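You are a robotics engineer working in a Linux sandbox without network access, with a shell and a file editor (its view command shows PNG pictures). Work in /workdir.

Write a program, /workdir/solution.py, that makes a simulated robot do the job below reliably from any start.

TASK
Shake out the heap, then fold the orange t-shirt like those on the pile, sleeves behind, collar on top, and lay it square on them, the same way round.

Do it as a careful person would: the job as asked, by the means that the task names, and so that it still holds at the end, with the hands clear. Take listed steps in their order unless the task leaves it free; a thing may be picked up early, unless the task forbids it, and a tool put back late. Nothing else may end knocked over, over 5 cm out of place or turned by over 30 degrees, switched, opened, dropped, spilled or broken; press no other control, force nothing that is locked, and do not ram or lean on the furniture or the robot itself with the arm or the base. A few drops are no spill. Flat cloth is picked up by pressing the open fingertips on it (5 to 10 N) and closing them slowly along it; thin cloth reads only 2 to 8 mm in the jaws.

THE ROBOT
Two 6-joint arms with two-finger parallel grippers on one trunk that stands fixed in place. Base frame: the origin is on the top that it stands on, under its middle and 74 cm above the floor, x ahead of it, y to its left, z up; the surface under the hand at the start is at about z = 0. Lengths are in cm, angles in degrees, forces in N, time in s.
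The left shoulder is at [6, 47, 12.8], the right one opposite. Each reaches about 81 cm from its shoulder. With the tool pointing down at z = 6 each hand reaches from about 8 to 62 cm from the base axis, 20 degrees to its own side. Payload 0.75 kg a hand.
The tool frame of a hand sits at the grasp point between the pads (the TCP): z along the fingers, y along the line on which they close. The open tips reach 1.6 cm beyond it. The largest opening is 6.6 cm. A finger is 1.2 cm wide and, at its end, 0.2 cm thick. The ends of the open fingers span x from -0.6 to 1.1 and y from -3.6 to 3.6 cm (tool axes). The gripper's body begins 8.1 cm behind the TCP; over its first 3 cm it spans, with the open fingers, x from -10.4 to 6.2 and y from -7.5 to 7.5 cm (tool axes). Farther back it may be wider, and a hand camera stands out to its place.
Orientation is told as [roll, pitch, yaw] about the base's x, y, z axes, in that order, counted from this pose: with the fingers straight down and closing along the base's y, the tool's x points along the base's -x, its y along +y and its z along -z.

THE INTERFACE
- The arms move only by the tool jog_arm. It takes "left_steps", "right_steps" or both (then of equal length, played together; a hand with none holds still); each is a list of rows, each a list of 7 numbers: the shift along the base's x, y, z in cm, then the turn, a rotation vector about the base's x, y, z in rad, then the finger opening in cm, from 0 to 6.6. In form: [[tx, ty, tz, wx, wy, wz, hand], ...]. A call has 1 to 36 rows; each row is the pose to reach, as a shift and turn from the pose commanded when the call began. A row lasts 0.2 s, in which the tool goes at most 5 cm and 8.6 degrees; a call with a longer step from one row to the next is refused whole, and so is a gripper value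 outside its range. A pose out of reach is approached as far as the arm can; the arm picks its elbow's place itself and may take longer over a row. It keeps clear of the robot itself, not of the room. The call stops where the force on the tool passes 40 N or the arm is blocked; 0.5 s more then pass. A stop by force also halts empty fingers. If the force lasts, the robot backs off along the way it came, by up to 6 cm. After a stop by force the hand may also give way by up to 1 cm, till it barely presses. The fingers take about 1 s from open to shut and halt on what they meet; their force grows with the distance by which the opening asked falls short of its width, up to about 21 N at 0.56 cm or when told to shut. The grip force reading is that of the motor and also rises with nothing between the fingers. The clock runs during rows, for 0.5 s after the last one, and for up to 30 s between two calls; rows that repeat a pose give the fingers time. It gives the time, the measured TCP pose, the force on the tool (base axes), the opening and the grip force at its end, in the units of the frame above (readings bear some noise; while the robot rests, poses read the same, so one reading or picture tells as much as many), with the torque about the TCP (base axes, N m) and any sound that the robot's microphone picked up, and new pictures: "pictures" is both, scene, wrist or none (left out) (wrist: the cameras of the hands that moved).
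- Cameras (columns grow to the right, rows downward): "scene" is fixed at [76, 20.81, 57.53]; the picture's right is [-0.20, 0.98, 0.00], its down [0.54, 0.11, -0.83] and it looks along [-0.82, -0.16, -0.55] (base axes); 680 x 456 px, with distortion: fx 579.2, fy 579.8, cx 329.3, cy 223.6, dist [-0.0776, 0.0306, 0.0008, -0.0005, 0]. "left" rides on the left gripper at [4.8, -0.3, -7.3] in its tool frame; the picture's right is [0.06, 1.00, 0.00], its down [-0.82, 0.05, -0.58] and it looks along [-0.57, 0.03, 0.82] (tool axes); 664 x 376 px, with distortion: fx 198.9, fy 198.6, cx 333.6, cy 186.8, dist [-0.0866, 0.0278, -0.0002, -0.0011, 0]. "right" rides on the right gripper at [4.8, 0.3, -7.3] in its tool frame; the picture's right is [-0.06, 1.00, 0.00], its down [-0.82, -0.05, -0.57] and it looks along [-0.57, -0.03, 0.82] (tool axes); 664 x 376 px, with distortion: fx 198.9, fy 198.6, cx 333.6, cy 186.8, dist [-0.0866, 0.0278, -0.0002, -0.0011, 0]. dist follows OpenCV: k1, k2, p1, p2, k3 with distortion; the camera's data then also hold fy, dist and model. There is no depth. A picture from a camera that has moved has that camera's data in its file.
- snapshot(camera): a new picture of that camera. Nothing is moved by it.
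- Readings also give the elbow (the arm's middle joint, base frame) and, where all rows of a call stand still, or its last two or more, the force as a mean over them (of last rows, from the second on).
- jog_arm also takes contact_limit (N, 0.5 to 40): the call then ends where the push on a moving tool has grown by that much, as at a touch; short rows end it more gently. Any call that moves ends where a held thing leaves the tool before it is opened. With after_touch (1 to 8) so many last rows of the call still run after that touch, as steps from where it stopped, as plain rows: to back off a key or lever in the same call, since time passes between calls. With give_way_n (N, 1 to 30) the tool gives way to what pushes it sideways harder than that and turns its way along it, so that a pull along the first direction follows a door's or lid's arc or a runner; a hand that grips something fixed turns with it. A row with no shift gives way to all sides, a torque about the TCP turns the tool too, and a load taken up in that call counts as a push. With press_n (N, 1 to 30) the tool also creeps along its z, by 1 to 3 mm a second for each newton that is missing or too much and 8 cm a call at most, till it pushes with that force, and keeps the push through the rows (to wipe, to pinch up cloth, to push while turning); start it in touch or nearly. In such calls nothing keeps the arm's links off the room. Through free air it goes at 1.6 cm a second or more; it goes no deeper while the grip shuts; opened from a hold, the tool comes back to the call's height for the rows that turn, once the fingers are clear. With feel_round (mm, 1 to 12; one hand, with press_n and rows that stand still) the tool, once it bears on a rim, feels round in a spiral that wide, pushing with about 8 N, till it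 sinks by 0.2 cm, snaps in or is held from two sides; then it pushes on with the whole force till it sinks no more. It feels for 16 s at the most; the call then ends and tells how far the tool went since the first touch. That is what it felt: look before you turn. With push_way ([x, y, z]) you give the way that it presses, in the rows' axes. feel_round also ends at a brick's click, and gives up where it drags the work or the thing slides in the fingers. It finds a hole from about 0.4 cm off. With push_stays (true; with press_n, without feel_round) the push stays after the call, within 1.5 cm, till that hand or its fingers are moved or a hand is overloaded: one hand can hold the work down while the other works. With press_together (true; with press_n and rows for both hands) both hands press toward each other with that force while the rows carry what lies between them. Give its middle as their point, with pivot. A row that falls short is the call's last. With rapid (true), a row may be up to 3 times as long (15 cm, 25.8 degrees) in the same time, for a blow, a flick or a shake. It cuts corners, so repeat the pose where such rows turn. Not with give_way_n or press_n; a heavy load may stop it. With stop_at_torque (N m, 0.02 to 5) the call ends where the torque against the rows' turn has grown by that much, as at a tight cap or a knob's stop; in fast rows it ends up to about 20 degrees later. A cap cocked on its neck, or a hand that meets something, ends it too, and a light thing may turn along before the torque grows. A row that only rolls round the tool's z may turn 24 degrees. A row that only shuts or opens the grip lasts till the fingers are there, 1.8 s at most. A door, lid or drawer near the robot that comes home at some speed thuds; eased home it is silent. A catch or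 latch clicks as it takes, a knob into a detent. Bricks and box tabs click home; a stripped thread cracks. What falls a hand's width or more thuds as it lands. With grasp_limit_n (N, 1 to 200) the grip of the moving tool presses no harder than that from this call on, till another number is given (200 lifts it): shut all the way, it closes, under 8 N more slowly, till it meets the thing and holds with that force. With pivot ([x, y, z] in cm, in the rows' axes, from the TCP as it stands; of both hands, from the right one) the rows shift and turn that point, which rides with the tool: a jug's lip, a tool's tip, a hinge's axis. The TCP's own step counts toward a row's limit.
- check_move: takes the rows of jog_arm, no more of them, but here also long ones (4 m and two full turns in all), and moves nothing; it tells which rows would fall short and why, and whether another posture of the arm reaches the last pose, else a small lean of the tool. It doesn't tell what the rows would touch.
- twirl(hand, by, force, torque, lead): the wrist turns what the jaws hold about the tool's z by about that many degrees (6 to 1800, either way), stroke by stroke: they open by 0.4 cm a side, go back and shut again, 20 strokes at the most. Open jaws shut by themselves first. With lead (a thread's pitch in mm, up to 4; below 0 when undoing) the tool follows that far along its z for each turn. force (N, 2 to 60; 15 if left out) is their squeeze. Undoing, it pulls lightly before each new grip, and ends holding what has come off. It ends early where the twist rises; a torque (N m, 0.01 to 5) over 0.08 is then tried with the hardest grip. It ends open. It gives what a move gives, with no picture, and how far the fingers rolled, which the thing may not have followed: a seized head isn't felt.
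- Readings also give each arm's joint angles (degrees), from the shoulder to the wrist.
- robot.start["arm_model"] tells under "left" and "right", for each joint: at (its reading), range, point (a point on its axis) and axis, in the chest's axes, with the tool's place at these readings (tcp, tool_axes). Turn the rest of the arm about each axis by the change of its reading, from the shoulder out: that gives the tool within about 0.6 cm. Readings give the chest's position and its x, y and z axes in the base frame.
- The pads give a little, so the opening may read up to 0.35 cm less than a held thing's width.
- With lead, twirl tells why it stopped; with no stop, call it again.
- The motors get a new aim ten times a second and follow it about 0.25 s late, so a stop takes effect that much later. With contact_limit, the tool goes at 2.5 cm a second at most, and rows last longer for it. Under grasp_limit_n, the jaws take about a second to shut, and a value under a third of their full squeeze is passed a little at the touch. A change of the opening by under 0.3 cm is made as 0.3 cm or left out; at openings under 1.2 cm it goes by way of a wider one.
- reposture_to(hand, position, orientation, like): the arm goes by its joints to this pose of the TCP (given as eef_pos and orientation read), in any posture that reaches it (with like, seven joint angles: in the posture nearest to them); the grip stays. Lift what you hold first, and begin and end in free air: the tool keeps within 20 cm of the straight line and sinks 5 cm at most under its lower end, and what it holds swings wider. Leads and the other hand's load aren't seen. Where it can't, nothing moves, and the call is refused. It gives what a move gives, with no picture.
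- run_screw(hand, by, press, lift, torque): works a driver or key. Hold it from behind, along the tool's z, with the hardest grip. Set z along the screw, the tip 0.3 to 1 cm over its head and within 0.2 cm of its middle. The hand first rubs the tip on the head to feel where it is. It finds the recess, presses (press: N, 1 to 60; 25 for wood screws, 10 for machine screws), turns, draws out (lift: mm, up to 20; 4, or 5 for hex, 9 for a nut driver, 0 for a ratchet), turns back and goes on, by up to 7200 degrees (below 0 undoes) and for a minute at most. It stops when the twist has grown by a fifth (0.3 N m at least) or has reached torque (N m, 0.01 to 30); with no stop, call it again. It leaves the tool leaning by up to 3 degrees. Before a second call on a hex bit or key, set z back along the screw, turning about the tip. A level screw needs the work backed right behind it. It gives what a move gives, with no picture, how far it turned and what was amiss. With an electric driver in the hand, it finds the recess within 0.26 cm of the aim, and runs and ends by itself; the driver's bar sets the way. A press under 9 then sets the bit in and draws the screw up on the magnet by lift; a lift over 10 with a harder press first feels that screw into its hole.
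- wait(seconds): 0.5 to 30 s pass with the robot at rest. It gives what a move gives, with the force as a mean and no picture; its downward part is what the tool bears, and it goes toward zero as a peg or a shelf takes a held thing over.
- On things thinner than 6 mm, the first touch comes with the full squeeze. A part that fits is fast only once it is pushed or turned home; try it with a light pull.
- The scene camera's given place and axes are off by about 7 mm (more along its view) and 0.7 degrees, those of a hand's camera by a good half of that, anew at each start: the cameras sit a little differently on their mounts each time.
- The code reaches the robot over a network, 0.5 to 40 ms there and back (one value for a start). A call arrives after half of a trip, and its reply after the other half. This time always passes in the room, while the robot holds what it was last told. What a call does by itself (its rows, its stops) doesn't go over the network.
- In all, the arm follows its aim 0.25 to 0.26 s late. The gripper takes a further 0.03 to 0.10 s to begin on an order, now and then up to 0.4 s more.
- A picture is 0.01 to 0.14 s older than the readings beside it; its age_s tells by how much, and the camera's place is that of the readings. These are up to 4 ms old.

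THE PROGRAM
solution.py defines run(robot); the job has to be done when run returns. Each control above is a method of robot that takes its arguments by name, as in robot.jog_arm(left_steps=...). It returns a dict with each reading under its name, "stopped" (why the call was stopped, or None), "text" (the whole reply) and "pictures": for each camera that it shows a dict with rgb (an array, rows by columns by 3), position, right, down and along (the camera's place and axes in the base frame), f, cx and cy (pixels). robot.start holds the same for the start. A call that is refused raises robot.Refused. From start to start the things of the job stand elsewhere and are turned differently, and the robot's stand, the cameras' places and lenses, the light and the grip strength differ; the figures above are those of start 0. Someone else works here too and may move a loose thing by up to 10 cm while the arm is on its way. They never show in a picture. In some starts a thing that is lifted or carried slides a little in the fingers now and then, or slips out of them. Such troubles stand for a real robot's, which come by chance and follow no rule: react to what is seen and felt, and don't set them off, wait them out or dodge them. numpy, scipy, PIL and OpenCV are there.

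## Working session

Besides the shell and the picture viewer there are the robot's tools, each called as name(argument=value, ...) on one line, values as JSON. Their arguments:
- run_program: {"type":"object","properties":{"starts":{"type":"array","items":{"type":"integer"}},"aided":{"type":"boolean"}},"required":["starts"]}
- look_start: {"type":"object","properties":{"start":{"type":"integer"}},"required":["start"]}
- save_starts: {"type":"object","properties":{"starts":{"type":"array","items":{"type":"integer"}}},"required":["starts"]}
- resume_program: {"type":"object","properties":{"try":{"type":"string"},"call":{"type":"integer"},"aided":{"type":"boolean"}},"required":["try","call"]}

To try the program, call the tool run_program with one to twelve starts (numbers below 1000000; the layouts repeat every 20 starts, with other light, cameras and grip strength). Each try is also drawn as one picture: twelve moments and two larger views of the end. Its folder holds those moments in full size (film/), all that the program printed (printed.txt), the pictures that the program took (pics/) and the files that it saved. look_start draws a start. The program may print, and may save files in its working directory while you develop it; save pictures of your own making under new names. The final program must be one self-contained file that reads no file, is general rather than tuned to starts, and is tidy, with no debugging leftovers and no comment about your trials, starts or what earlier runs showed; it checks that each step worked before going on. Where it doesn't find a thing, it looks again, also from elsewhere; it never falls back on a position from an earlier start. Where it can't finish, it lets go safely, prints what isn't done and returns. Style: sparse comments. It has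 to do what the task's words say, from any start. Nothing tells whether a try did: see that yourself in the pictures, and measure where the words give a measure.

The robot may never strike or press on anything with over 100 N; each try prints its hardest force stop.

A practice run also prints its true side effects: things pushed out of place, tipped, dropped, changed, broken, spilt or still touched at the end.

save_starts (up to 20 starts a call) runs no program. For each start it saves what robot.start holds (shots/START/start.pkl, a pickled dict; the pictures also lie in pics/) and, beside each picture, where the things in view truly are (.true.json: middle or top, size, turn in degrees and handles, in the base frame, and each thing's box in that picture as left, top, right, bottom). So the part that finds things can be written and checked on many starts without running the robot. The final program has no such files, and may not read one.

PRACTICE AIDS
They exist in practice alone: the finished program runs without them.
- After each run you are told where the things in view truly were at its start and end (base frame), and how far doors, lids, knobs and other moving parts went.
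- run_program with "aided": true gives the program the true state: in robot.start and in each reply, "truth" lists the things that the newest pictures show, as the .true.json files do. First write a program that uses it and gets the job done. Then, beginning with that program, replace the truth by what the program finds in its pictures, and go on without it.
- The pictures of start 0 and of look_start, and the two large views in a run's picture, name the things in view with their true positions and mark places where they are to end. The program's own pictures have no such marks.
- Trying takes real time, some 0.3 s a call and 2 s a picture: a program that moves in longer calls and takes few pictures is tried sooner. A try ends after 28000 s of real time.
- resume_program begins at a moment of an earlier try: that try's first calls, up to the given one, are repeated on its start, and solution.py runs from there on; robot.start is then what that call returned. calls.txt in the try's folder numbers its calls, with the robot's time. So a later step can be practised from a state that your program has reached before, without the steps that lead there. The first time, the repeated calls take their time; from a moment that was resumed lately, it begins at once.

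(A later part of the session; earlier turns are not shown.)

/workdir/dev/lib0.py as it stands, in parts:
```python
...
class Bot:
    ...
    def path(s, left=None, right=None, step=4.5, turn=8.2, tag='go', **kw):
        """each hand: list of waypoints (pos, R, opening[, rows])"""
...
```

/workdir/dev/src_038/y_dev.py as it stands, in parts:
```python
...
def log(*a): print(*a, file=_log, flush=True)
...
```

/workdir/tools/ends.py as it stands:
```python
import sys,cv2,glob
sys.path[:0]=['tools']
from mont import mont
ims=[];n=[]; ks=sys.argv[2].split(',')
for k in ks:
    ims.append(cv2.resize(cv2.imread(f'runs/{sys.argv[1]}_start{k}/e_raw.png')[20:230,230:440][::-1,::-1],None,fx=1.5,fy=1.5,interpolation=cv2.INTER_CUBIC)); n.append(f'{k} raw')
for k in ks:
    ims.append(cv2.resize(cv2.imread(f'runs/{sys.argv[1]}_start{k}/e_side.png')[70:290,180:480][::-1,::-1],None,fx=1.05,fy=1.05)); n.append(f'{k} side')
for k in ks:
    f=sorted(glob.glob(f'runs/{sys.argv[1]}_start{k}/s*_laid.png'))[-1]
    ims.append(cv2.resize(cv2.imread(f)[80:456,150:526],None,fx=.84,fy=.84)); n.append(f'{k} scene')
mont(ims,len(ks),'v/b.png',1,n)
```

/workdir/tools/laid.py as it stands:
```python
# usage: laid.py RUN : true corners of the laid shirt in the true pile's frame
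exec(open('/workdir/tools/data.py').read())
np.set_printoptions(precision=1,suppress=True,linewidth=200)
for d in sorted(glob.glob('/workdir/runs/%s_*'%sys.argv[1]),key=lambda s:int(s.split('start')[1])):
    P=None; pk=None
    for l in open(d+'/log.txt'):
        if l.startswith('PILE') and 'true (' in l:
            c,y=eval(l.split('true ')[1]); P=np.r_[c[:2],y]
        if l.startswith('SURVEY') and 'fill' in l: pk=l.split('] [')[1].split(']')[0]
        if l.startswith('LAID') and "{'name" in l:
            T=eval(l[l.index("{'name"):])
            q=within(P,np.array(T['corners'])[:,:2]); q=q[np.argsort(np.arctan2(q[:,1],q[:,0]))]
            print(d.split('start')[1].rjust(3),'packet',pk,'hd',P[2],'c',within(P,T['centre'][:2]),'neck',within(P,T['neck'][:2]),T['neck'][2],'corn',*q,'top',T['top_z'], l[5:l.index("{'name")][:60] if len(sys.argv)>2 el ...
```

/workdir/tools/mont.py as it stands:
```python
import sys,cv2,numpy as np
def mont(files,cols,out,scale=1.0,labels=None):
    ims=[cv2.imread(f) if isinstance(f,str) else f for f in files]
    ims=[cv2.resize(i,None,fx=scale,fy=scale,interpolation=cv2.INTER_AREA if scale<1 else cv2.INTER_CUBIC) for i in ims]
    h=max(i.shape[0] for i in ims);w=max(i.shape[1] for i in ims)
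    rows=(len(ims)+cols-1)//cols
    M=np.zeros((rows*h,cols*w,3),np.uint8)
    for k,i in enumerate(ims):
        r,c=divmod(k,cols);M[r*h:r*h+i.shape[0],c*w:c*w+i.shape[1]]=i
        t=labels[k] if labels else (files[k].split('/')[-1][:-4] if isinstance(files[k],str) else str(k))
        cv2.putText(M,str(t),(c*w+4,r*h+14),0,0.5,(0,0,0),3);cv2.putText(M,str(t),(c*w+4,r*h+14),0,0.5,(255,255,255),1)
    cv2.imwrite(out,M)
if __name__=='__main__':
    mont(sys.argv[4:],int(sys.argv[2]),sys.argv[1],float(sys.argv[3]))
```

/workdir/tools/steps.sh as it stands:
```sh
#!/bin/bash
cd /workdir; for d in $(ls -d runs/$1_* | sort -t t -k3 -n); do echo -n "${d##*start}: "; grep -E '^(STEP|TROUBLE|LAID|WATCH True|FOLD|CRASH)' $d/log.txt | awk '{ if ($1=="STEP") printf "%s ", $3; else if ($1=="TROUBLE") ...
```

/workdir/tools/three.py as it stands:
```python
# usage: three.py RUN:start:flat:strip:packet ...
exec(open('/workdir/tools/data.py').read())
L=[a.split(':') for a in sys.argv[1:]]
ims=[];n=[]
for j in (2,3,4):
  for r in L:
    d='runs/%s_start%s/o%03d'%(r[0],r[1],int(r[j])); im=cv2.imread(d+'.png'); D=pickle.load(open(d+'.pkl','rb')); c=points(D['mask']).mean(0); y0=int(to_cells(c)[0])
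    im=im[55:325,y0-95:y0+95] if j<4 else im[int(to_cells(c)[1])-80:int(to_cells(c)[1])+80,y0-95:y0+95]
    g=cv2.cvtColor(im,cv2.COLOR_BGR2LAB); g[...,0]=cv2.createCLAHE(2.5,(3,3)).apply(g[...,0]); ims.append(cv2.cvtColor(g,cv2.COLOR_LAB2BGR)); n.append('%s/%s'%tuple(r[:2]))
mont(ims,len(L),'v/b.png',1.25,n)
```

run_program(starts=[40,41,42,43,44,45,46,47,48,49,50,51], aided=true)

```text
start 40: the program ran to its end; ended at 411 s after 164 calls; force stops 0; side effects: none; picture: runs/038_start40/film.png
truly, at the start (base frame, cm): orange t-shirt middle [29.5, 8.0, 3.2], its own corners (two of the hem, then the upper outer ends) [[22.5, 7.8, 0.2], [28.6, 7.9, 0.2], [32.5, -1.6, 0.1], [23.8, 16.0, 0.5]], the middle of its top edge [37.9, 8.2, 0.3], 19% lying open; folded orange t-shirt middle [34.8, 32.9, 3.1], turned -85.0 degrees; folded orange t-shirt middle [35.0, 32.3, 1.0], turned -88.0 degrees; nozzle cap middle [30.2, -28.8, 1.0], turned -90.0 degrees; trailer nozzle middle [35.0, -28.8, 1.7], turned -90.0 degrees; trailer lid middle [40.8, -28.8, 1.3], turned -90.0 degrees; slip trailer bottle middle [48.5, -28.8, 4.2], turned -90.0 degrees
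truly, at the end (base frame, cm): orange t-shirt middle [30.6, 33.8, 5.7], its own corners (two of the hem, then the upper outer ends) [[38.3, 35.5, 4.7], [36.4, 30.4, 5.2], [36.5, 32.8, 6.6], [34.4, 39.0, 5.6]], the middle of its top edge [43.6, 36.0, 4.3], 29% lying open; folded orange t-shirt middle [33.1, 33.3, 3.1], turned -97.0 degrees; folded orange t-shirt middle [33.6, 32.4, 1.0], turned -97.0 degrees; nozzle cap middle [30.2, -28.8, 1.0], turned -90.0 degrees; trailer nozzle middle [35.0, -28.8, 1.7], turned -90.0 degrees; purple towel middle [40.4, -45.8, 2.4], its own corners [[32.3, -47.5, 0.7], [42.9, -38.2, 0.8], [54.0, -48.1, 0.7], [34.3, -56.0, 1.0]], 30% lying open; trailer lid middle [40.8, -28.8, 1.3], turned -90.0 degrees; teal tray middle [42.0, -46.5, 2.0], turned 0.0 degrees; slip trailer bottle middle [48.5, -28.8, 4.2], turned -90.0 degrees

start 41: the program ran to its end; ended at 431 s after 176 calls; force stops 0; side effects: none; picture: runs/038_start41/film.png
truly, at the start (base frame, cm): orange t-shirt middle [23.5, 7.0, 3.2], its own corners (two of the hem, then the upper outer ends) [[30.5, 7.2, 0.2], [24.4, 7.1, 0.2], [20.5, 16.6, 0.1], [29.2, -1.1, 0.5]], the middle of its top edge [15.1, 6.8, 0.3], 19% lying open; folded orange t-shirt middle [29.5, 39.7, 3.1], turned -104.0 degrees; folded orange t-shirt middle [29.1, 38.7, 1.0], turned -106.0 degrees; shirt basket middle [57.3, 46.8, 3.0], turned -86.0 degrees; trailer nozzle middle [30.0, -28.8, 1.7], turned -90.0 degrees; nozzle cap middle [25.2, -28.8, 1.0], turned -90.0 degrees; trailer lid middle [35.8, -28.8, 1.3], turned -90.0 degrees; slip trailer bottle middle [43.5, -28.8, 4.2], turned -90.0 degrees
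truly, at the end (base frame, cm): orange t-shirt middle [32.2, -0.8, 1.6], its own corners (two of the hem, then the upper outer ends) [[52.1, -11.9, 0.2], [46.6, -4.5, 0.9], [21.3, 7.2, 1.0], [44.1, 2.0, 0.8]], the middle of its top edge [19.8, 11.9, 0.2], 37% lying open; folded orange t-shirt middle [29.4, 41.7, 3.1], turned -110.0 degrees; folded orange t-shirt middle [28.9, 40.2, 1.0], turned -96.0 degrees; trailer nozzle middle [30.0, -28.8, 1.7], turned -90.0 degrees; nozzle cap middle [25.2, -28.8, 1.0], turned -90.0 degrees; purple towel middle [35.4, -45.8, 2.4], its own corners [[27.3, -47.5, 0.7], [37.9, -38.2, 0.8], [49.0, -48.1, 0.7], [29.3, -56.0, 1.0]], 30% lying open; trailer lid middle [35.8, -28.8, 1.3], turned -90.0 degrees; slip trailer bottle middle [43.5, -28.8, 4.2], turned -90.0 degrees; teal tray middle [37.0, -46.5, 2.0], turned 0.0 degrees
Not done: the shirt is not folded and laid square on the pile (the shirt could not be spread out flat).

start 42: the program ran to its end; ended at 65 s after 37 calls; force stops 0; side effects: none; picture: runs/038_start42/film.png
truly, at the start (base frame, cm): orange t-shirt middle [29.5, -2.0, 3.2], its own corners (two of the hem, then the upper outer ends) [[22.5, -2.2, 0.2], [28.6, -2.1, 0.2], [32.5, -11.6, 0.1], [23.8, 6.0, 0.5]], the middle of its top edge [37.9, -1.8, 0.3], 19% lying open; folded orange t-shirt middle [35.4, 35.0, 3.1], turned -110.0 degrees; folded orange t-shirt middle [34.8, 34.6, 1.0], turned -113.0 degrees; nozzle cap middle [30.2, -38.8, 1.0], turned -90.0 degrees; trailer nozzle middle [35.0, -38.8, 1.7], turned -90.0 degrees; trailer lid middle [40.8, -38.8, 1.3], turned -90.0 degrees; slip trailer bottle middle [48.5, -38.8, 4.2], turned -90.0 degrees
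truly, at the end (base frame, cm): orange t-shirt middle [29.5, -2.0, 3.2], its own corners (two of the hem, then the upper outer ends) [[22.5, -2.2, 0.2], [28.6, -2.1, 0.2], [32.5, -11.6, 0.1], [23.8, 6.0, 0.5]], the middle of its top edge [37.9, -1.8, 0.3], 19% lying open; folded orange t-shirt middle [35.4, 35.0, 3.1], turned -110.0 degrees; folded orange t-shirt middle [34.8, 34.6, 1.0], turned -113.0 degrees; nozzle cap middle [30.2, -38.8, 1.0], turned -90.0 degrees; trailer nozzle middle [35.0, -38.8, 1.7], turned -90.0 degrees; trailer lid middle [40.8, -38.8, 1.3], turned -90.0 degrees; slip trailer bottle middle [48.5, -38.8, 4.2], turned -90.0 degrees; purple towel middle [40.4, -55.8, 2.4], its own corners [[32.3, -57.5, 0.7], [42.9, -48.2, 0.8], [54.0, -58.1, 0.7], [34.3, -66.0, 1.0]], 30% lying open; teal tray middle [42.0, -56.5, 2.0], turned 0.0 degrees; shirt basket middle [64.1, 34.2, 3.0], turned -88.0 degrees
Not done: the shirt is not folded and laid square on the pile (the pile is not in view).

start 43: the program ran to its end; ended at 441 s after 170 calls; force stops 0; side effects: none; picture: runs/038_start43/film.png
truly, at the start (base frame, cm): orange t-shirt middle [28.8, -0.8, 3.2], its own corners (two of the hem, then the upper outer ends) [[29.7, 2.5, 0.1], [31.0, -3.3, 0.2], [30.9, -12.8, 0.1], [23.6, 3.8, 0.1]], the middle of its top edge [29.8, -2.5, 5.5], 19% lying open; folded orange t-shirt middle [32.7, 32.8, 3.1], turned -96.0 degrees; folded orange t-shirt middle [32.5, 31.4, 1.0], turned -99.0 degrees; trailer nozzle middle [35.0, -38.8, 1.7], turned -90.0 degrees; nozzle cap middle [30.2, -38.8, 1.0], turned -90.0 degrees; trailer lid middle [40.8, -38.8, 1.3], turned -90.0 degrees; slip trailer bottle middle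 [48.5, -38.8, 4.2], turned -90.0 degrees; shirt basket middle [61.6, 35.9, 3.0], turned -87.0 degrees
truly, at the end (base frame, cm): orange t-shirt middle [28.6, 32.5, 5.6], its own corners (two of the hem, then the upper outer ends) [[32.3, 35.6, 4.8], [31.2, 27.7, 4.9], [34.8, 35.1, 4.3], [29.7, 35.5, 7.1]], the middle of its top edge [43.5, 31.4, 4.3], 32% lying open; nozzle cap middle [30.2, -38.8, 1.0], turned -90.0 degrees; folded orange t-shirt middle [32.1, 32.3, 3.1], turned -95.0 degrees; trailer nozzle middle [35.0, -38.8, 1.7], turned -90.0 degrees; folded orange t-shirt middle [32.3, 31.4, 1.0], turned -95.0 degrees; trailer lid middle [40.8, -38.8, 1.3], turned -90.0 degrees; slip trailer bottle middle [48.5, -38.8, 4.2], turned -90.0 degrees; purple towel middle [40.4, -55.8, 2.4], its own corners [[32.3, -57.5, 0.7], [42.9, -48.2, 0.8], [54.0, -58.1, 0.7], [34.3, -66.0, 1.0]], 30% lying open; teal tray middle [42.0, -56.5, 2.0], turned 0.0 degrees

start 44: the program ran to its end; ended at 372 s after 150 calls; force stops 0; side effects: none; picture: runs/038_start44/film.png
truly, at the start (base frame, cm): orange t-shirt middle [24.2, 0.8, 3.2], its own corners (two of the hem, then the upper outer ends) [[23.3, -2.5, 0.1], [22.0, 3.3, 0.2], [22.1, 12.8, 0.1], [29.4, -3.8, 0.1]], the middle of its top edge [23.2, 2.5, 5.5], 19% lying open; folded orange t-shirt middle [29.6, 30.7, 3.1], turned -87.0 degrees; folded orange t-shirt middle [29.7, 30.0, 1.0], turned -90.0 degrees; trailer nozzle middle [30.0, -33.8, 1.7], turned -90.0 degrees; slip trailer bottle middle [43.5, -33.8, 4.2], turned -90.0 degrees; trailer lid middle [35.8, -33.8, 1.3], turned -90.0 degrees; nozzle cap middle [25.2, -33.8, 1.0], turned -90.0 degrees; shirt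 basket middle [58.7, 41.5, 3.0], turned -89.0 degrees
truly, at the end (base frame, cm): orange t-shirt middle [25.4, 30.3, 5.7], its own corners (two of the hem, then the upper outer ends) [[33.7, 30.8, 5.7], [32.4, 28.3, 5.8], [29.8, 28.1, 6.5], [28.8, 34.6, 5.4]], the middle of its top edge [37.5, 33.8, 4.3], 26% lying open; folded orange t-shirt middle [29.5, 30.9, 3.1], turned -88.0 degrees; trailer nozzle middle [30.0, -33.8, 1.7], turned -90.0 degrees; nozzle cap middle [25.2, -33.8, 1.0], turned -90.0 degrees; folded orange t-shirt middle [30.0, 30.9, 1.0], turned -87.0 degrees; trailer lid middle [35.8, -33.8, 1.3], turned -90.0 degrees; purple towel middle [35.4, -50.8, 2.4], its own corners [[27.3, -52.5, 0.7], [37.9, -43.2, 0.8], [49.0, -53.1, 0.7], [29.3, -61.0, 1.0]], 30% lying open; slip trailer bottle middle [43.5, -33.8, 4.2], turned -90.0 degrees; teal tray middle [37.0, -51.5, 2.0], turned 0.0 degrees
truly, parts that move: clay scale tare button slides from 0 (shut) to 2 (open) mm: -0 at the start, -0 to -0 on the way, -0 at the end

start 45: the program ran to its end; ended at 550 s after 212 calls; force stops 0; side effects: none; picture: runs/038_start45/film.png
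truly, at the start (base frame, cm): orange t-shirt middle [29.2, 5.8, 3.2], its own corners (two of the hem, then the upper outer ends) [[28.3, 2.5, 0.1], [27.0, 8.3, 0.2], [27.1, 17.8, 0.1], [34.4, 1.2, 0.1]], the middle of its top edge [28.2, 7.5, 5.5], 19% lying open; trailer nozzle middle [35.0, -28.8, 1.7], turned -90.0 degrees; nozzle cap middle [30.2, -28.8, 1.0], turned -90.0 degrees; trailer lid middle [40.8, -28.8, 1.3], turned -90.0 degrees; slip trailer bottle middle [48.5, -28.8, 4.2], turned -90.0 degrees; folded orange t-shirt middle [32.6, 45.7, 3.1], turned -79.0 degrees; folded orange t-shirt middle [32.8, 45.5, 1.0], turned -81.0 degrees; shirt basket middle [61.8, 43.5, 3.0], turned -91.0 degrees; purple towel middle [40.4, -45.8, 2.4], its own corners [[32.3, -47.5, 0.7], [42.9, -38.2, 0.8], [54.0, -48.1, 0.7], [34.3, -56.0, 1.0]], 30% lying open; teal tray middle [42.0, -46.5, 2.0], turned 0.0 degrees
truly, at the end (base frame, cm): orange t-shirt middle [29.4, 43.0, 5.7], its own corners (two of the hem, then the upper outer ends) [[35.1, 45.8, 4.5], [31.9, 40.9, 5.2], [33.4, 40.1, 4.3], [33.6, 45.8, 5.3]], the middle of its top edge [43.2, 43.7, 4.4], 30% lying open; folded orange t-shirt middle [31.7, 44.1, 3.1], turned -85.0 degrees; nozzle cap middle [30.2, -28.8, 1.0], turned -90.0 degrees; folded orange t-shirt middle [32.4, 44.1, 1.0], turned -86.0 degrees; trailer nozzle middle [35.0, -28.8, 1.7], turned -90.0 degrees; purple towel middle [40.4, -45.8, 2.4], its own corners [[32.3, -47.5, 0.7], [42.9, -38.2, 0.8], [54.0, -48.1, 0.7], [34.3, -56.0, 1.0]], 30% lying open; trailer lid middle [40.8, -28.8, 1.3], turned -90.0 degrees; teal tray middle [42.0, -46.5, 2.0], turned 0.0 degrees; slip trailer bottle middle [48.5, -28.8, 4.2], turned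 -90.0 degrees; shirt basket middle [61.8, 43.5, 3.0], turned -91.0 degrees

start 46: the program ran to its end; ended at 350 s after 144 calls; force stops 0; side effects: none; picture: runs/038_start46/film.png
truly, at the start (base frame, cm): orange t-shirt middle [28.5, 2.0, 3.2], its own corners (two of the hem, then the upper outer ends) [[35.5, 2.2, 0.2], [29.4, 2.1, 0.2], [25.5, 11.6, 0.1], [34.2, -6.1, 0.5]], the middle of its top edge [20.1, 1.8, 0.3], 19% lying open; folded orange t-shirt middle [31.6, 38.4, 3.1], turned -85.0 degrees; folded orange t-shirt middle [31.8, 37.8, 1.0], turned -88.0 degrees; trailer nozzle middle [35.0, -33.8, 1.7], turned -90.0 degrees; nozzle cap middle [30.2, -33.8, 1.0], turned -90.0 degrees; trailer lid middle [40.8, -33.8, 1.3], turned -90.0 degrees; slip trailer bottle middle [48.5, -33.8, 4.2], turned -90.0 degrees
truly, at the end (base frame, cm): orange t-shirt middle [30.5, 37.6, 5.7], its own corners (two of the hem, then the upper outer ends) [[37.1, 41.3, 4.3], [36.3, 31.9, 4.3], [31.0, 38.5, 6.2], [35.2, 47.5, 4.6]], the middle of its top edge [43.0, 37.4, 3.2], 32% lying open; folded orange t-shirt middle [30.8, 37.5, 3.1], turned -83.0 degrees; nozzle cap middle [30.2, -33.8, 1.0], turned -90.0 degrees; folded orange t-shirt middle [31.5, 37.4, 1.0], turned -85.0 degrees; trailer nozzle middle [35.0, -33.8, 1.7], turned -90.0 degrees; trailer lid middle [40.8, -33.8, 1.3], turned -90.0 degrees; purple towel middle [40.4, -50.8, 2.4], its own corners [[32.3, -52.5, 0.7], [42.9, -43.2, 0.8], [54.0, -53.1, 0.7], [34.3, -61.0, 1.0]], 30% lying open; slip trailer bottle middle [48.5, -33.8, 4.2], turned -90.0 degrees; teal tray middle [42.0, -51.5, 2.0], turned 0.0 degrees; shirt basket middle [62.0, 42.4, 3.0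], turned -91.0 degrees

start 47: the program ran to its end; ended at 426 s after 171 calls; force stops 0; side effects: none; picture: runs/038_start47/film.png
truly, at the start (base frame, cm): orange t-shirt middle [23.8, -0.8, 3.2], its own corners (two of the hem, then the upper outer ends) [[24.7, 2.5, 0.1], [26.0, -3.3, 0.2], [25.9, -12.8, 0.1], [18.6, 3.8, 0.1]], the middle of its top edge [24.8, -2.5, 5.5], 19% lying open; slip trailer bottle middle [43.5, -38.8, 4.2], turned -90.0 degrees; purple towel middle [35.5, -55.8, 2.4], its own corners [[27.3, -57.4, 0.7], [37.9, -48.2, 0.8], [49.0, -58.1, 0.7], [29.3, -66.0, 1.0]], 30% lying open; trailer lid middle [35.8, -38.8, 1.3], turned -90.0 degrees; teal tray middle [37.0, -56.5, 2.0], turned 0.0 degrees; trailer nozzle middle [30.0, -38.8, 1.7], turned -90.0 degrees; nozzle cap middle [25.2, -38.8, 1.0], turned -90.0 degrees; folded orange t-shirt middle [26.7, 33.8, 3.1], turned -73.0 degrees; folded orange t-shirt middle [27.0, 33.4, 1.0], turned -75.0 degrees; shirt basket middle [59.6, 34.0, 3.0], turned -94.0 degrees; clay pat middle [81.0, -47.5, 13.4], turned -79.0 degrees; clay pat middle [81.0, -40.0, 13.4], turned -79.0 degrees; clay pat middle [81.0, -55.0, 13.4], turned -81.0 degrees
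truly, at the end (base frame, cm): orange t-shirt middle [26.0, 30.5, 5.8], its own corners (two of the hem, then the upper outer ends) [[32.2, 36.3, 6.0], [33.5, 30.2, 4.5], [27.0, 26.4, 5.5], [30.4, 33.0, 5.7]], the middle of its top edge [37.5, 34.8, 4.3], 28% lying open; folded orange t-shirt middle [26.7, 31.6, 3.1], turned -72.0 degrees; trailer nozzle middle [30.0, -38.8, 1.7], turned -90.0 degrees; nozzle cap middle [25.2, -38.8, 1.0], turned -90.0 degrees; trailer lid middle [35.8, -38.8, 1.3], turned -90.0 degrees; folded orange t-shirt middle [27.3, 31.6, 1.0], turned -76.0 degrees; slip trailer bottle middle [43.5, -38.8, 4.2], turned -90.0 degrees; purple towel middle [35.5, -55.8, 2.4], its own corners [[27.3, -57.4, 0.7], [37.9, -48.2, 0.8], [49.0, -58.1, 0.7], [29.3, -66.0, 1.0]], 30% lying open; teal tray middle [37.0, -56.5, 2.0], turned 0.0 degrees; shirt basket middle [59.6, 34.0, 3.0], turned -94.0 degrees

start 48: the program ran to its end; ended at 301 s after 124 calls; force stops 0; side effects: none; picture: runs/038_start48/film.png
truly, at the start (base frame, cm): orange t-shirt middle [28.5, -3.0, 3.2], its own corners (two of the hem, then the upper outer ends) [[35.5, -2.8, 0.2], [29.4, -2.9, 0.2], [25.5, 6.6, 0.1], [34.2, -11.1, 0.5]], the middle of its top edge [20.1, -3.2, 0.3], 19% lying open; folded orange t-shirt middle [32.2, 26.0, 3.1], turned -71.0 degrees; folded orange t-shirt middle [32.5, 25.5, 1.0], turned -74.0 degrees; nozzle cap middle [30.2, -38.8, 1.0], turned -90.0 degrees; trailer nozzle middle [35.0, -38.8, 1.7], turned -90.0 degrees; trailer lid middle [40.8, -38.8, 1.3], turned -90.0 degrees; slip trailer bottle middle [48.5, -38.8, 4.2], turned -90.0 degrees
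truly, at the end (base frame, cm): orange t-shirt middle [31.5, 23.5, 5.7], its own corners (two of the hem, then the upper outer ends) [[37.8, 34.8, 5.2], [37.8, 20.0, 5.3], [34.0, 20.6, 5.7], [33.5, 31.7, 6.7]], the middle of its top edge [43.8, 26.1, 4.4], 29% lying open; folded orange t-shirt middle [33.3, 24.8, 3.1], turned -72.0 degrees; folded orange t-shirt middle [34.1, 24.8, 1.0], turned -76.0 degrees; nozzle cap middle [30.2, -38.8, 1.0], turned -90.0 degrees; trailer nozzle middle [35.0, -38.8, 1.7], turned -90.0 degrees; purple towel middle [40.4, -55.8, 2.4], its own corners [[32.3, -57.5, 0.7], [42.9, -48.2, 0.8], [54.0, -58.1, 0.7], [34.3, -66.0, 1.0]], 30% lying open; trailer lid middle [40.8, -38.8, 1.3], turned -90.0 degrees; teal tray middle [42.0, -56.5, 2.0], turned 0.0 degrees; slip trailer bottle middle [48.5, -38.8, 4.2], turned -90.0 degrees

start 49: the program ran to its end; ended at 419 s after 155 calls; force stops 0; side effects: none; picture: runs/038_start49/film.png
truly, at the start (base frame, cm): orange t-shirt middle [18.5, -3.0, 3.2], its own corners (two of the hem, then the upper outer ends) [[25.5, -2.8, 0.2], [19.4, -2.9, 0.2], [15.5, 6.6, 0.1], [24.2, -11.0, 0.5]], the middle of its top edge [10.1, -3.2, 0.3], 19% lying open; slip trailer bottle middle [38.5, -38.8, 4.2], turned -90.0 degrees; purple towel middle [30.5, -55.8, 2.4], its own corners [[22.3, -57.4, 0.7], [32.9, -48.2, 0.8], [44.0, -58.1, 0.7], [24.3, -66.0, 1.0]], 30% lying open; trailer lid middle [30.8, -38.8, 1.3], turned -90.0 degrees; teal tray middle [32.0, -56.5, 2.0], turned 0.0 degrees; trailer nozzle middle [25.0, -38.8, 1.7], turned -90.0 degrees; folded orange t-shirt middle [25.5, 26.5, 3.1], turned -78.0 degrees; nozzle cap middle [20.2,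 -38.8, 1.0], turned -90.0 degrees; folded orange t-shirt middle [25.7, 26.3, 1.0], turned -80.0 degrees; clay pat middle [76.0, -47.5, 13.4], turned -79.0 degrees; clay pat middle [76.0, -40.0, 13.4], turned -79.0 degrees; clay pat middle [76.0, -55.0, 13.4], turned -81.0 degrees; round sponge middle [77.0, -66.0, 13.4]; shirt basket middle [54.0, 32.7, 3.0], turned -95.0 degrees
truly, at the end (base frame, cm): orange t-shirt middle [32.9, -9.7, 1.5], its own corners (two of the hem, then the upper outer ends) [[26.3, -10.1, 4.1], [28.8, -12.1, 2.8], [28.5, -14.1, 1.6], [28.0, -7.0, 1.3]], the middle of its top edge [20.3, -12.2, 0.5], 26% lying open; folded orange t-shirt middle [25.5, 26.5, 3.1], turned -78.0 degrees; slip trailer bottle middle [38.5, -38.8, 4.2], turned -90.0 degrees; purple towel middle [30.5, -55.8, 2.4], its own corners [[22.3, -57.4, 0.7], [32.9, -48.2, 0.8], [44.0, -58.1, 0.7], [24.3, -66.0, 1.0]], 30% lying open; trailer lid middle [30.8, -38.8, 1.3], turned -90.0 degrees; trailer nozzle middle [25.0, -38.8, 1.7], turned -90.0 degrees; folded orange t-shirt middle [25.7, 26.3, 1.0], turned -80.0 degrees; nozzle cap middle [20.2, -38.8, 1.0], turned -90.0 degrees; teal tray middle [32.0, -56.5, 2.0], turned 0.0 degrees; shirt basket middle [54.0, 32.7, 3.0], turned -95.0 degrees
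Not done: the shirt is not folded and laid square on the pile (the shirt is not folded neatly).

start 50: the program ran to its end; ended at 494 s after 190 calls; force stops 0; side effects: none; picture: runs/038_start50/film.png
truly, at the start (base frame, cm): orange t-shirt middle [29.2, -4.2, 3.2], its own corners (two of the hem, then the upper outer ends) [[28.3, -7.5, 0.1], [27.0, -1.7, 0.2], [27.1, 7.8, 0.1], [34.4, -8.8, 0.1]], the middle of its top edge [28.2, -2.5, 5.5], 19% lying open; trailer nozzle middle [35.0, -38.8, 1.7], turned -90.0 degrees; trailer lid middle [40.8, -38.8, 1.3], turned -90.0 degrees; slip trailer bottle middle [48.5, -38.8, 4.2], turned -90.0 degrees; nozzle cap middle [30.2, -38.8, 1.0], turned -90.0 degrees; folded orange t-shirt middle [34.6, 35.4, 3.1], turned -83.0 degrees; folded orange t-shirt middle [34.8, 35.0, 1.0], turned -86.0 degrees; purple towel middle [40.4, -55.8, 2.4], its own corners [[32.3, -57.5, 0.7], [42.9, -48.2, 0.8], [54.0, -58.1, 0.7], [34.3, -66.0, 1.0]], 30% lying open; teal tray middle [42.0, -56.5, 2.0], turned 0.0 degrees; shirt basket middle [61.6, 37.3, 3.0], turned -87.0 degrees
truly, at the end (base frame, cm): orange t-shirt middle [30.4, 34.6, 5.6], its own corners (two of the hem, then the upper outer ends) [[31.9, 40.4, 4.8], [33.6, 31.1, 6.2], [39.0, 34.3, 4.6], [35.2, 37.0, 4.2]], the middle of its top edge [44.8, 37.7, 4.3], 33% lying open; folded orange t-shirt middle [33.3, 35.3, 3.1], turned -75.0 degrees; nozzle cap middle [30.2, -38.8, 1.0], turned -90.0 degrees; trailer nozzle middle [35.0, -38.8, 1.7], turned -90.0 degrees; folded orange t-shirt middle [34.4, 35.0, 1.0], turned -82.0 degrees; trailer lid middle [40.8, -38.8, 1.3], turned -90.0 degrees; slip trailer bottle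 middle [48.5, -38.8, 4.2], turned -90.0 degrees; purple towel middle [40.4, -55.8, 2.4], its own corners [[32.3, -57.5, 0.7], [42.9, -48.2, 0.8], [54.0, -58.1, 0.7], [34.3, -66.0, 1.0]], 30% lying open; teal tray middle [42.0, -56.5, 2.0], turned 0.0 degrees; shirt basket middle [61.6, 37.3, 3.0], turned -87.0 degrees

start 51: the program ran to its end; ended at 404 s after 163 calls; force stops 0; side effects: none; picture: runs/038_start51/film.png
truly, at the start (base frame, cm): orange t-shirt middle [29.2, -4.2, 3.2], its own corners (two of the hem, then the upper outer ends) [[28.3, -7.5, 0.1], [27.0, -1.7, 0.2], [27.1, 7.8, 0.1], [34.4, -8.8, 0.1]], the middle of its top edge [28.2, -2.5, 5.5], 19% lying open; folded orange t-shirt middle [30.9, 35.6, 3.1], turned -85.0 degrees; nozzle cap middle [30.2, -38.8, 1.0], turned -90.0 degrees; folded orange t-shirt middle [31.1, 35.0, 1.0], turned -88.0 degrees; trailer nozzle middle [35.0, -38.8, 1.7], turned -90.0 degrees; trailer lid middle [40.8, -38.8, 1.3], turned -90.0 degrees; slip trailer bottle middle [48.5, -38.8, 4.2], turned -90.0 degrees
truly, at the end (base frame, cm): orange t-shirt middle [29.1, 35.9, 5.6], its own corners (two of the hem, then the upper outer ends) [[35.4, 41.2, 5.3], [35.7, 29.3, 4.3], [35.3, 33.0, 4.8], [32.1, 40.4, 5.5]], the middle of its top edge [41.9, 37.9, 3.6], 29% lying open; folded orange t-shirt middle [30.1, 35.6, 3.1], turned -82.0 degrees; nozzle cap middle [30.2, -38.8, 1.0], turned -90.0 degrees; folded orange t-shirt middle [30.8, 36.1, 1.0], turned -82.0 degrees; trailer nozzle middle [35.0, -38.8, 1.7], turned -90.0 degrees; trailer lid middle [40.8, -38.8, 1.3], turned -90.0 degrees; slip trailer bottle middle [48.5, -38.8, 4.2], turned -90.0 degrees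; purple towel middle [40.4, -55.8, 2.4], its own corners [[32.3, -57.5, 0.7], [42.9, -48.2, 0.8], [54.0, -58.1, 0.7], [34.3, -66.0, 1.0]], 30% lying open; teal tray middle [42.0, -56.5, 2.0], turned 0.0 degrees; shirt basket middle [63.1, 34.9, 3.0], turned -81.0 degrees
```

```bash
cd /workdir; grep -H VARIANT runs/038_*/log.txt | sed 's/runs.//; s/.log.txt//' | cut -c1-90; tools/steps.sh 038; python3 tools/laid.py 038 v | cut -c1-170; python3 tools/pinches.py 038 | tail -8;  python3 tools/ends.py 038 40,43,44,45,46,47; cp v/b.png v/c.png; python3 tools/ends.py 038 48,50,51
```

```text
038_start40:VARIANT 0 6 /workdir/runs/038_start40
038_start41:VARIANT 1 7 /workdir/runs/038_start41
038_start42:VARIANT 2 3242 /workdir/runs/038_start42
038_start43:VARIANT 2 8 /workdir/runs/038_start43
038_start44:VARIANT 2 11 /workdir/runs/038_start44
038_start45:VARIANT 0 9 /workdir/runs/038_start45
038_start46:VARIANT 1 10 /workdir/runs/038_start46
038_start47:VARIANT 1 1 /workdir/runs/038_start47
038_start48:VARIANT 2 2 /workdir/runs/038_start48
038_start49:VARIANT 2 5 /workdir/runs/038_start49
038_start50:VARIANT 1 4 /workdir/runs/038_start50
038_start51:VARIANT 0 3 /workdir/runs/038_start51
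40: tip far far sleeves hem ffff LAID 
41: tip far hem ffff LAID <Trouble('does not lie square on the pile')> tip <Trouble('could not be spread out flat')> 
42: <Trouble('is not in view')> <Trouble('is not in view')> <Trouble('is not in view')> 
43: tip far sleeves  WATCH hem ffff LAID 
44: tip far sleeves hem ffff LAID 
45: tip far far far sleeves  WATCH hem hem ffff LAID 
46: tip far hem ffff LAID 
47: tip far sleeves  WATCH hem ffff LAID 
48: tip far hem ffff LAID 
49: tip far far far far hem fffff<Trouble('is not folded neatly')> 
50: tip far far sleeves  WATCH hem fffff LAID 
51: tip far sleeves sleeves hem ffff LAID 
 40 packet 23.6 17.7 hd -7.0 c [-2.6 -0. ] neck [9.9 3.7] 4.3 corn [-12.4  -7.4] [10.4 -8.1] [9.8 9.3] [-12.9   7.9] top 8.0 (np.float64(1.4), array([30.6, 16.2, -3.1])) 
 41 packet 23.9 18.4 hd -5.0 c [-3.5  0.2] neck [9.6 4.2] 4.3 corn [-10.6  -9.7] [11.1 -5.5] [9.2 9.7] [-15.2   4.6] top 9.3 (np.float64(2.9), array([28.4, 20.1,  7.8])) 
 43 packet 25.5 19.3 hd -8.0 c [-3.5 -0.3] neck [11.4 -0. ] 4.3 corn [-12.4  -9.8] [ 10.9 -10. ] [12.4  5.2] [-14.1   6.6] top 8.2 (np.float64(2.3), array([29. , 12.7, -7
 44 packet 22.9 17.6 hd -9.0 c [-4.  -0.6] neck [8.1 2.5] 4.3 corn [-12.5  -9.5] [ 8.5 -7.3] [8.6 7.9] [-12.9   7. ] top 8.4 (np.float64(1.8), array([28.9, 11.3, -5.4])) 
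 45 packet 24.3 17.4 hd -7.0 c [-2.6 -1.1] neck [11.2 -1.8] 4.3 corn [-13.3  -8.8] [ 9.9 -9.4] [9.8 8.6] [-11.9   7.7] top 8.1 (np.float64(2.0), array([30.3, 18.8, -9.5])
 46 packet 23.3 19.1 hd -8.0 c [-0.3 -0.3] neck [12.1 -2. ] 3.3 corn [-11.2 -10.3] [ 11.6 -10. ] [11.1 10. ] [-9.4  8.4] top 7.9 (np.float64(1.2), array([31.3, 12.5, -9.9
 47 packet 22.4 18.9 hd -2.0 c [-1.1 -1. ] neck [11.1 -0.6] 4.3 corn [-10.7  -9.6] [  9.6 -11.1] [9.2 7.6] [-11.    6.4] top 8.4 (np.float64(1.8), array([29.9, 12.9, -2.6
 48 packet 23.  17.8 hd -4.0 c [-2.1 -0.9] neck [10.3 -2.3] 4.3 corn [-12.5  -8.8] [  8.2 -11.6] [11.   4.5] [-10.6   9.1] top 8.0 (np.float64(2.0), array([ 32.5,  13.1, 
 50 packet 25.1 19.3 hd -9.0 c [-3.  -0.4] neck [11.7 -0.8] 4.3 corn [-13.   -8.3] [  8.8 -10.2] [10.1  9. ] [-12.6   8.1] top 8.1 (np.float64(2.3), array([ 31.8,  14.4, 
 51 packet 23.5 18.4 hd -8.0 c [-1.   0.3] neck [11.9  0.4] 3.8 corn [-11.2  -8. ] [11.3 -8.2] [12.1  7.1] [-10.6   8.6] top 7.8 (np.float64(1.0), array([30.1, 13.8, -9.3
0 0Traceback (most recent call last):
  File "/workdir/tools/pinches.py", line 24, in <module>
    for n,i in (('z before',4),('z after',5),('F',6),('dt',8),('tilt',10)): print(n,np.percentile([r[i] for r in ok],[1,5,25,50,75,95,99]))
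                                                                                    ~~~~~~~~~~~~~^^^^^^^^^^^^^^^^^^^^^^^^^^^^^^^^^^^^^^^^^
    return _quantile_unchecked(
        a, q, axis, out, overwrite_input, method, keepdims, weights)
    return _ureduce(a,
                    func=_quantile_ureduce_func,
    ...<5 lines>...
                    overwrite_input=overwrite_input,
                    method=method)
    r = func(a, **kwargs)
    result = _quantile(arr,
                       quantiles=q,
    ...<2 lines>...
                       out=out,
                       weights=wgt)
    slices_having_nans = np.isnan(arr[-1, ...])
                                  ~~~^^^^^^^^^
IndexError: index -1 is out of bounds for axis 0 with size 0
```

View /workdir/v/c.png

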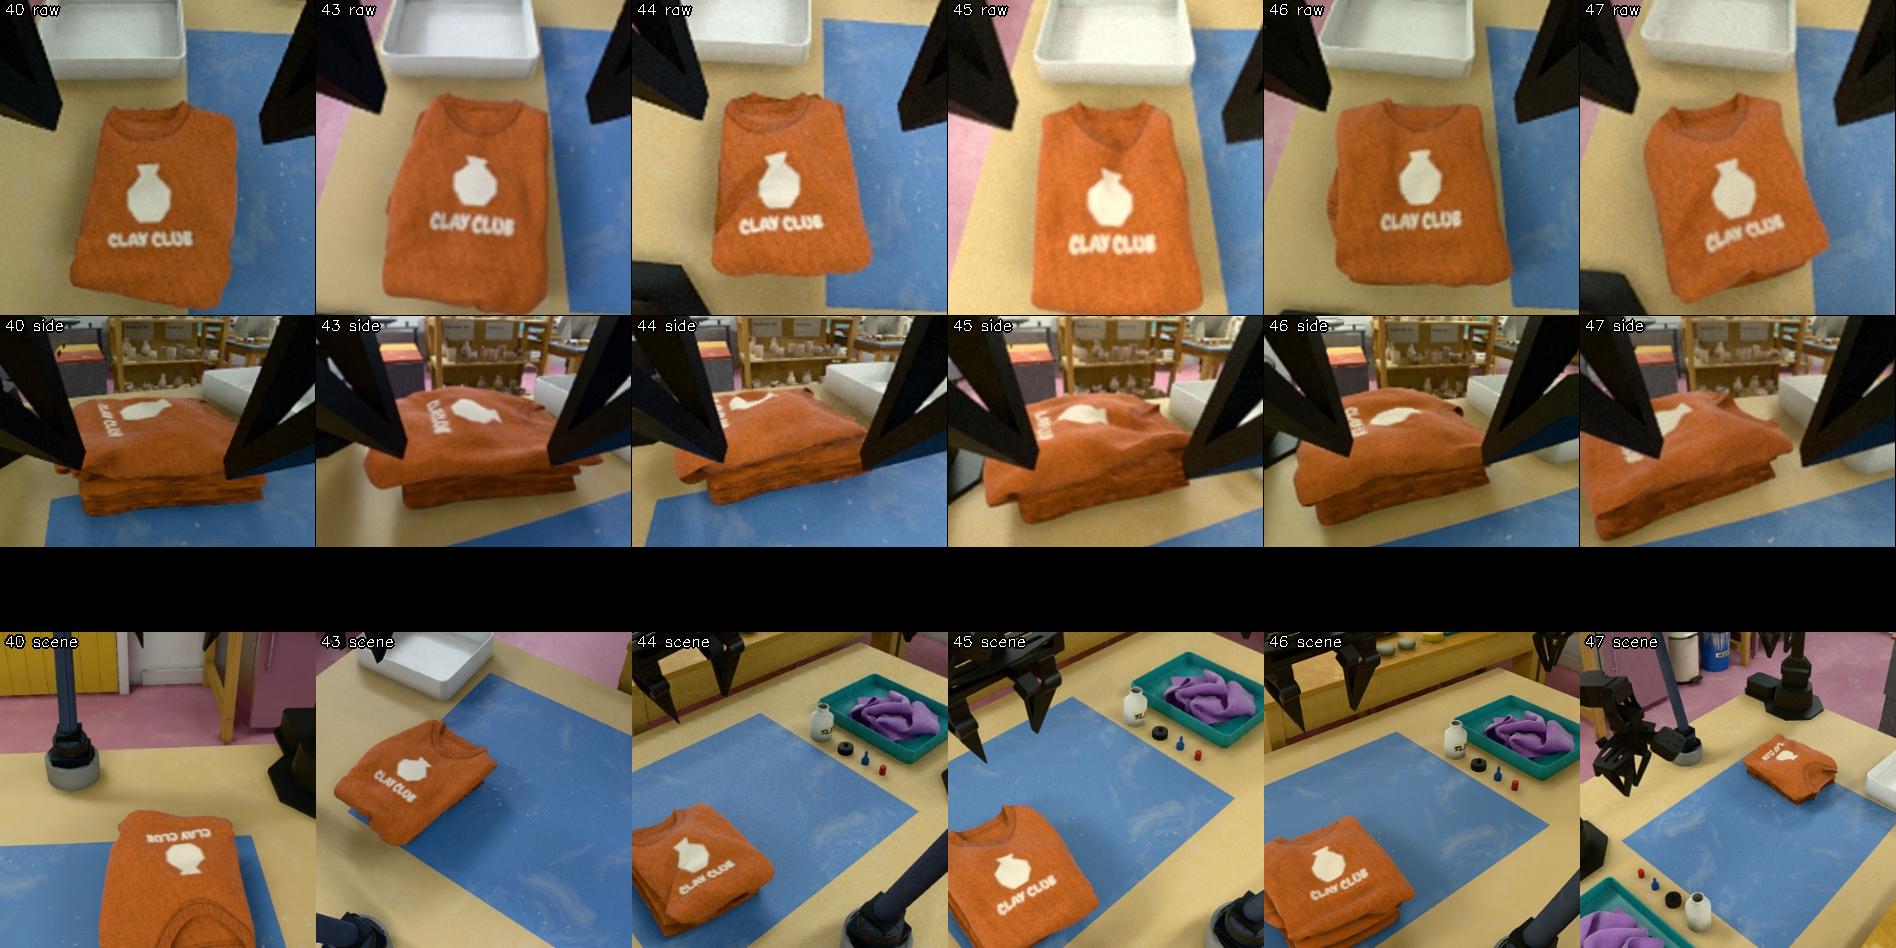

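View /workdir/v/b.png

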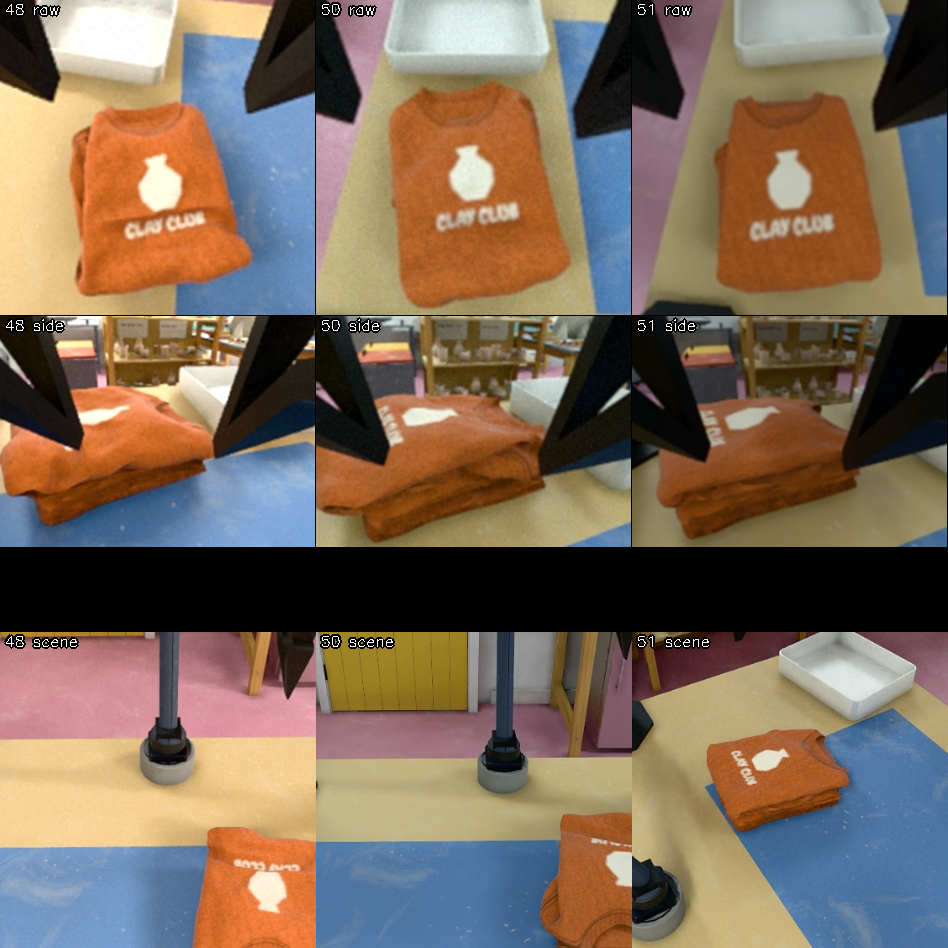

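```bash
cd /workdir && ls runs/038_start42/pics | head -20; python3 - <<'E'
import cv2,sys,glob
sys.path[:0]=['tools']
from mont import mont
fs=sorted(glob.glob('runs/038_start42/pics/*.png'))
fs=[f for f in fs if 'scene' in f][:1]+[f for f in fs if 'left' in f][1:6]
mont([cv2.imread(f) for f in fs],3,'v/a.png',.9,[f[-14:] for f in fs])
E
python3 tools/three.py $(python3 - <<'E'
for run,ks in (('038',[40,45,51,41,46,47,50,43]),):
  for k in ks:
    L=[l for l in open(f'/workdir/runs/{run}_start{k}/log.txt') if l.startswith(('SURVEY','FOLD','LAID','STEP'))]
    j=[i for i,l in enumerate(L) if l.startswith('LAID')][0]
    f=[i for i,l in enumerate(L[:j]) if l.startswith('FOLD')]
    s=max(i for i,l in enumerate(L[:j]) if l.startswith('STEP'))
    g=lambda i:L[i].split()[1][1:]
    print(f'{run}:{k}:{g(s+1)}:{g(f[-1]+1)}:{g(f[-1]+2)}')
E
)
```

```text
000_left.json
000_left.png
000_right.json
000_right.png
000_scene.json
000_scene.png
001_scene.json
001_scene.png
002_left.json
002_left.png
002_right.json
002_right.png
003_left.json
003_left.png
003_right.json
003_right.png
004_left.json
004_left.png
004_right.json
004_right.png
```

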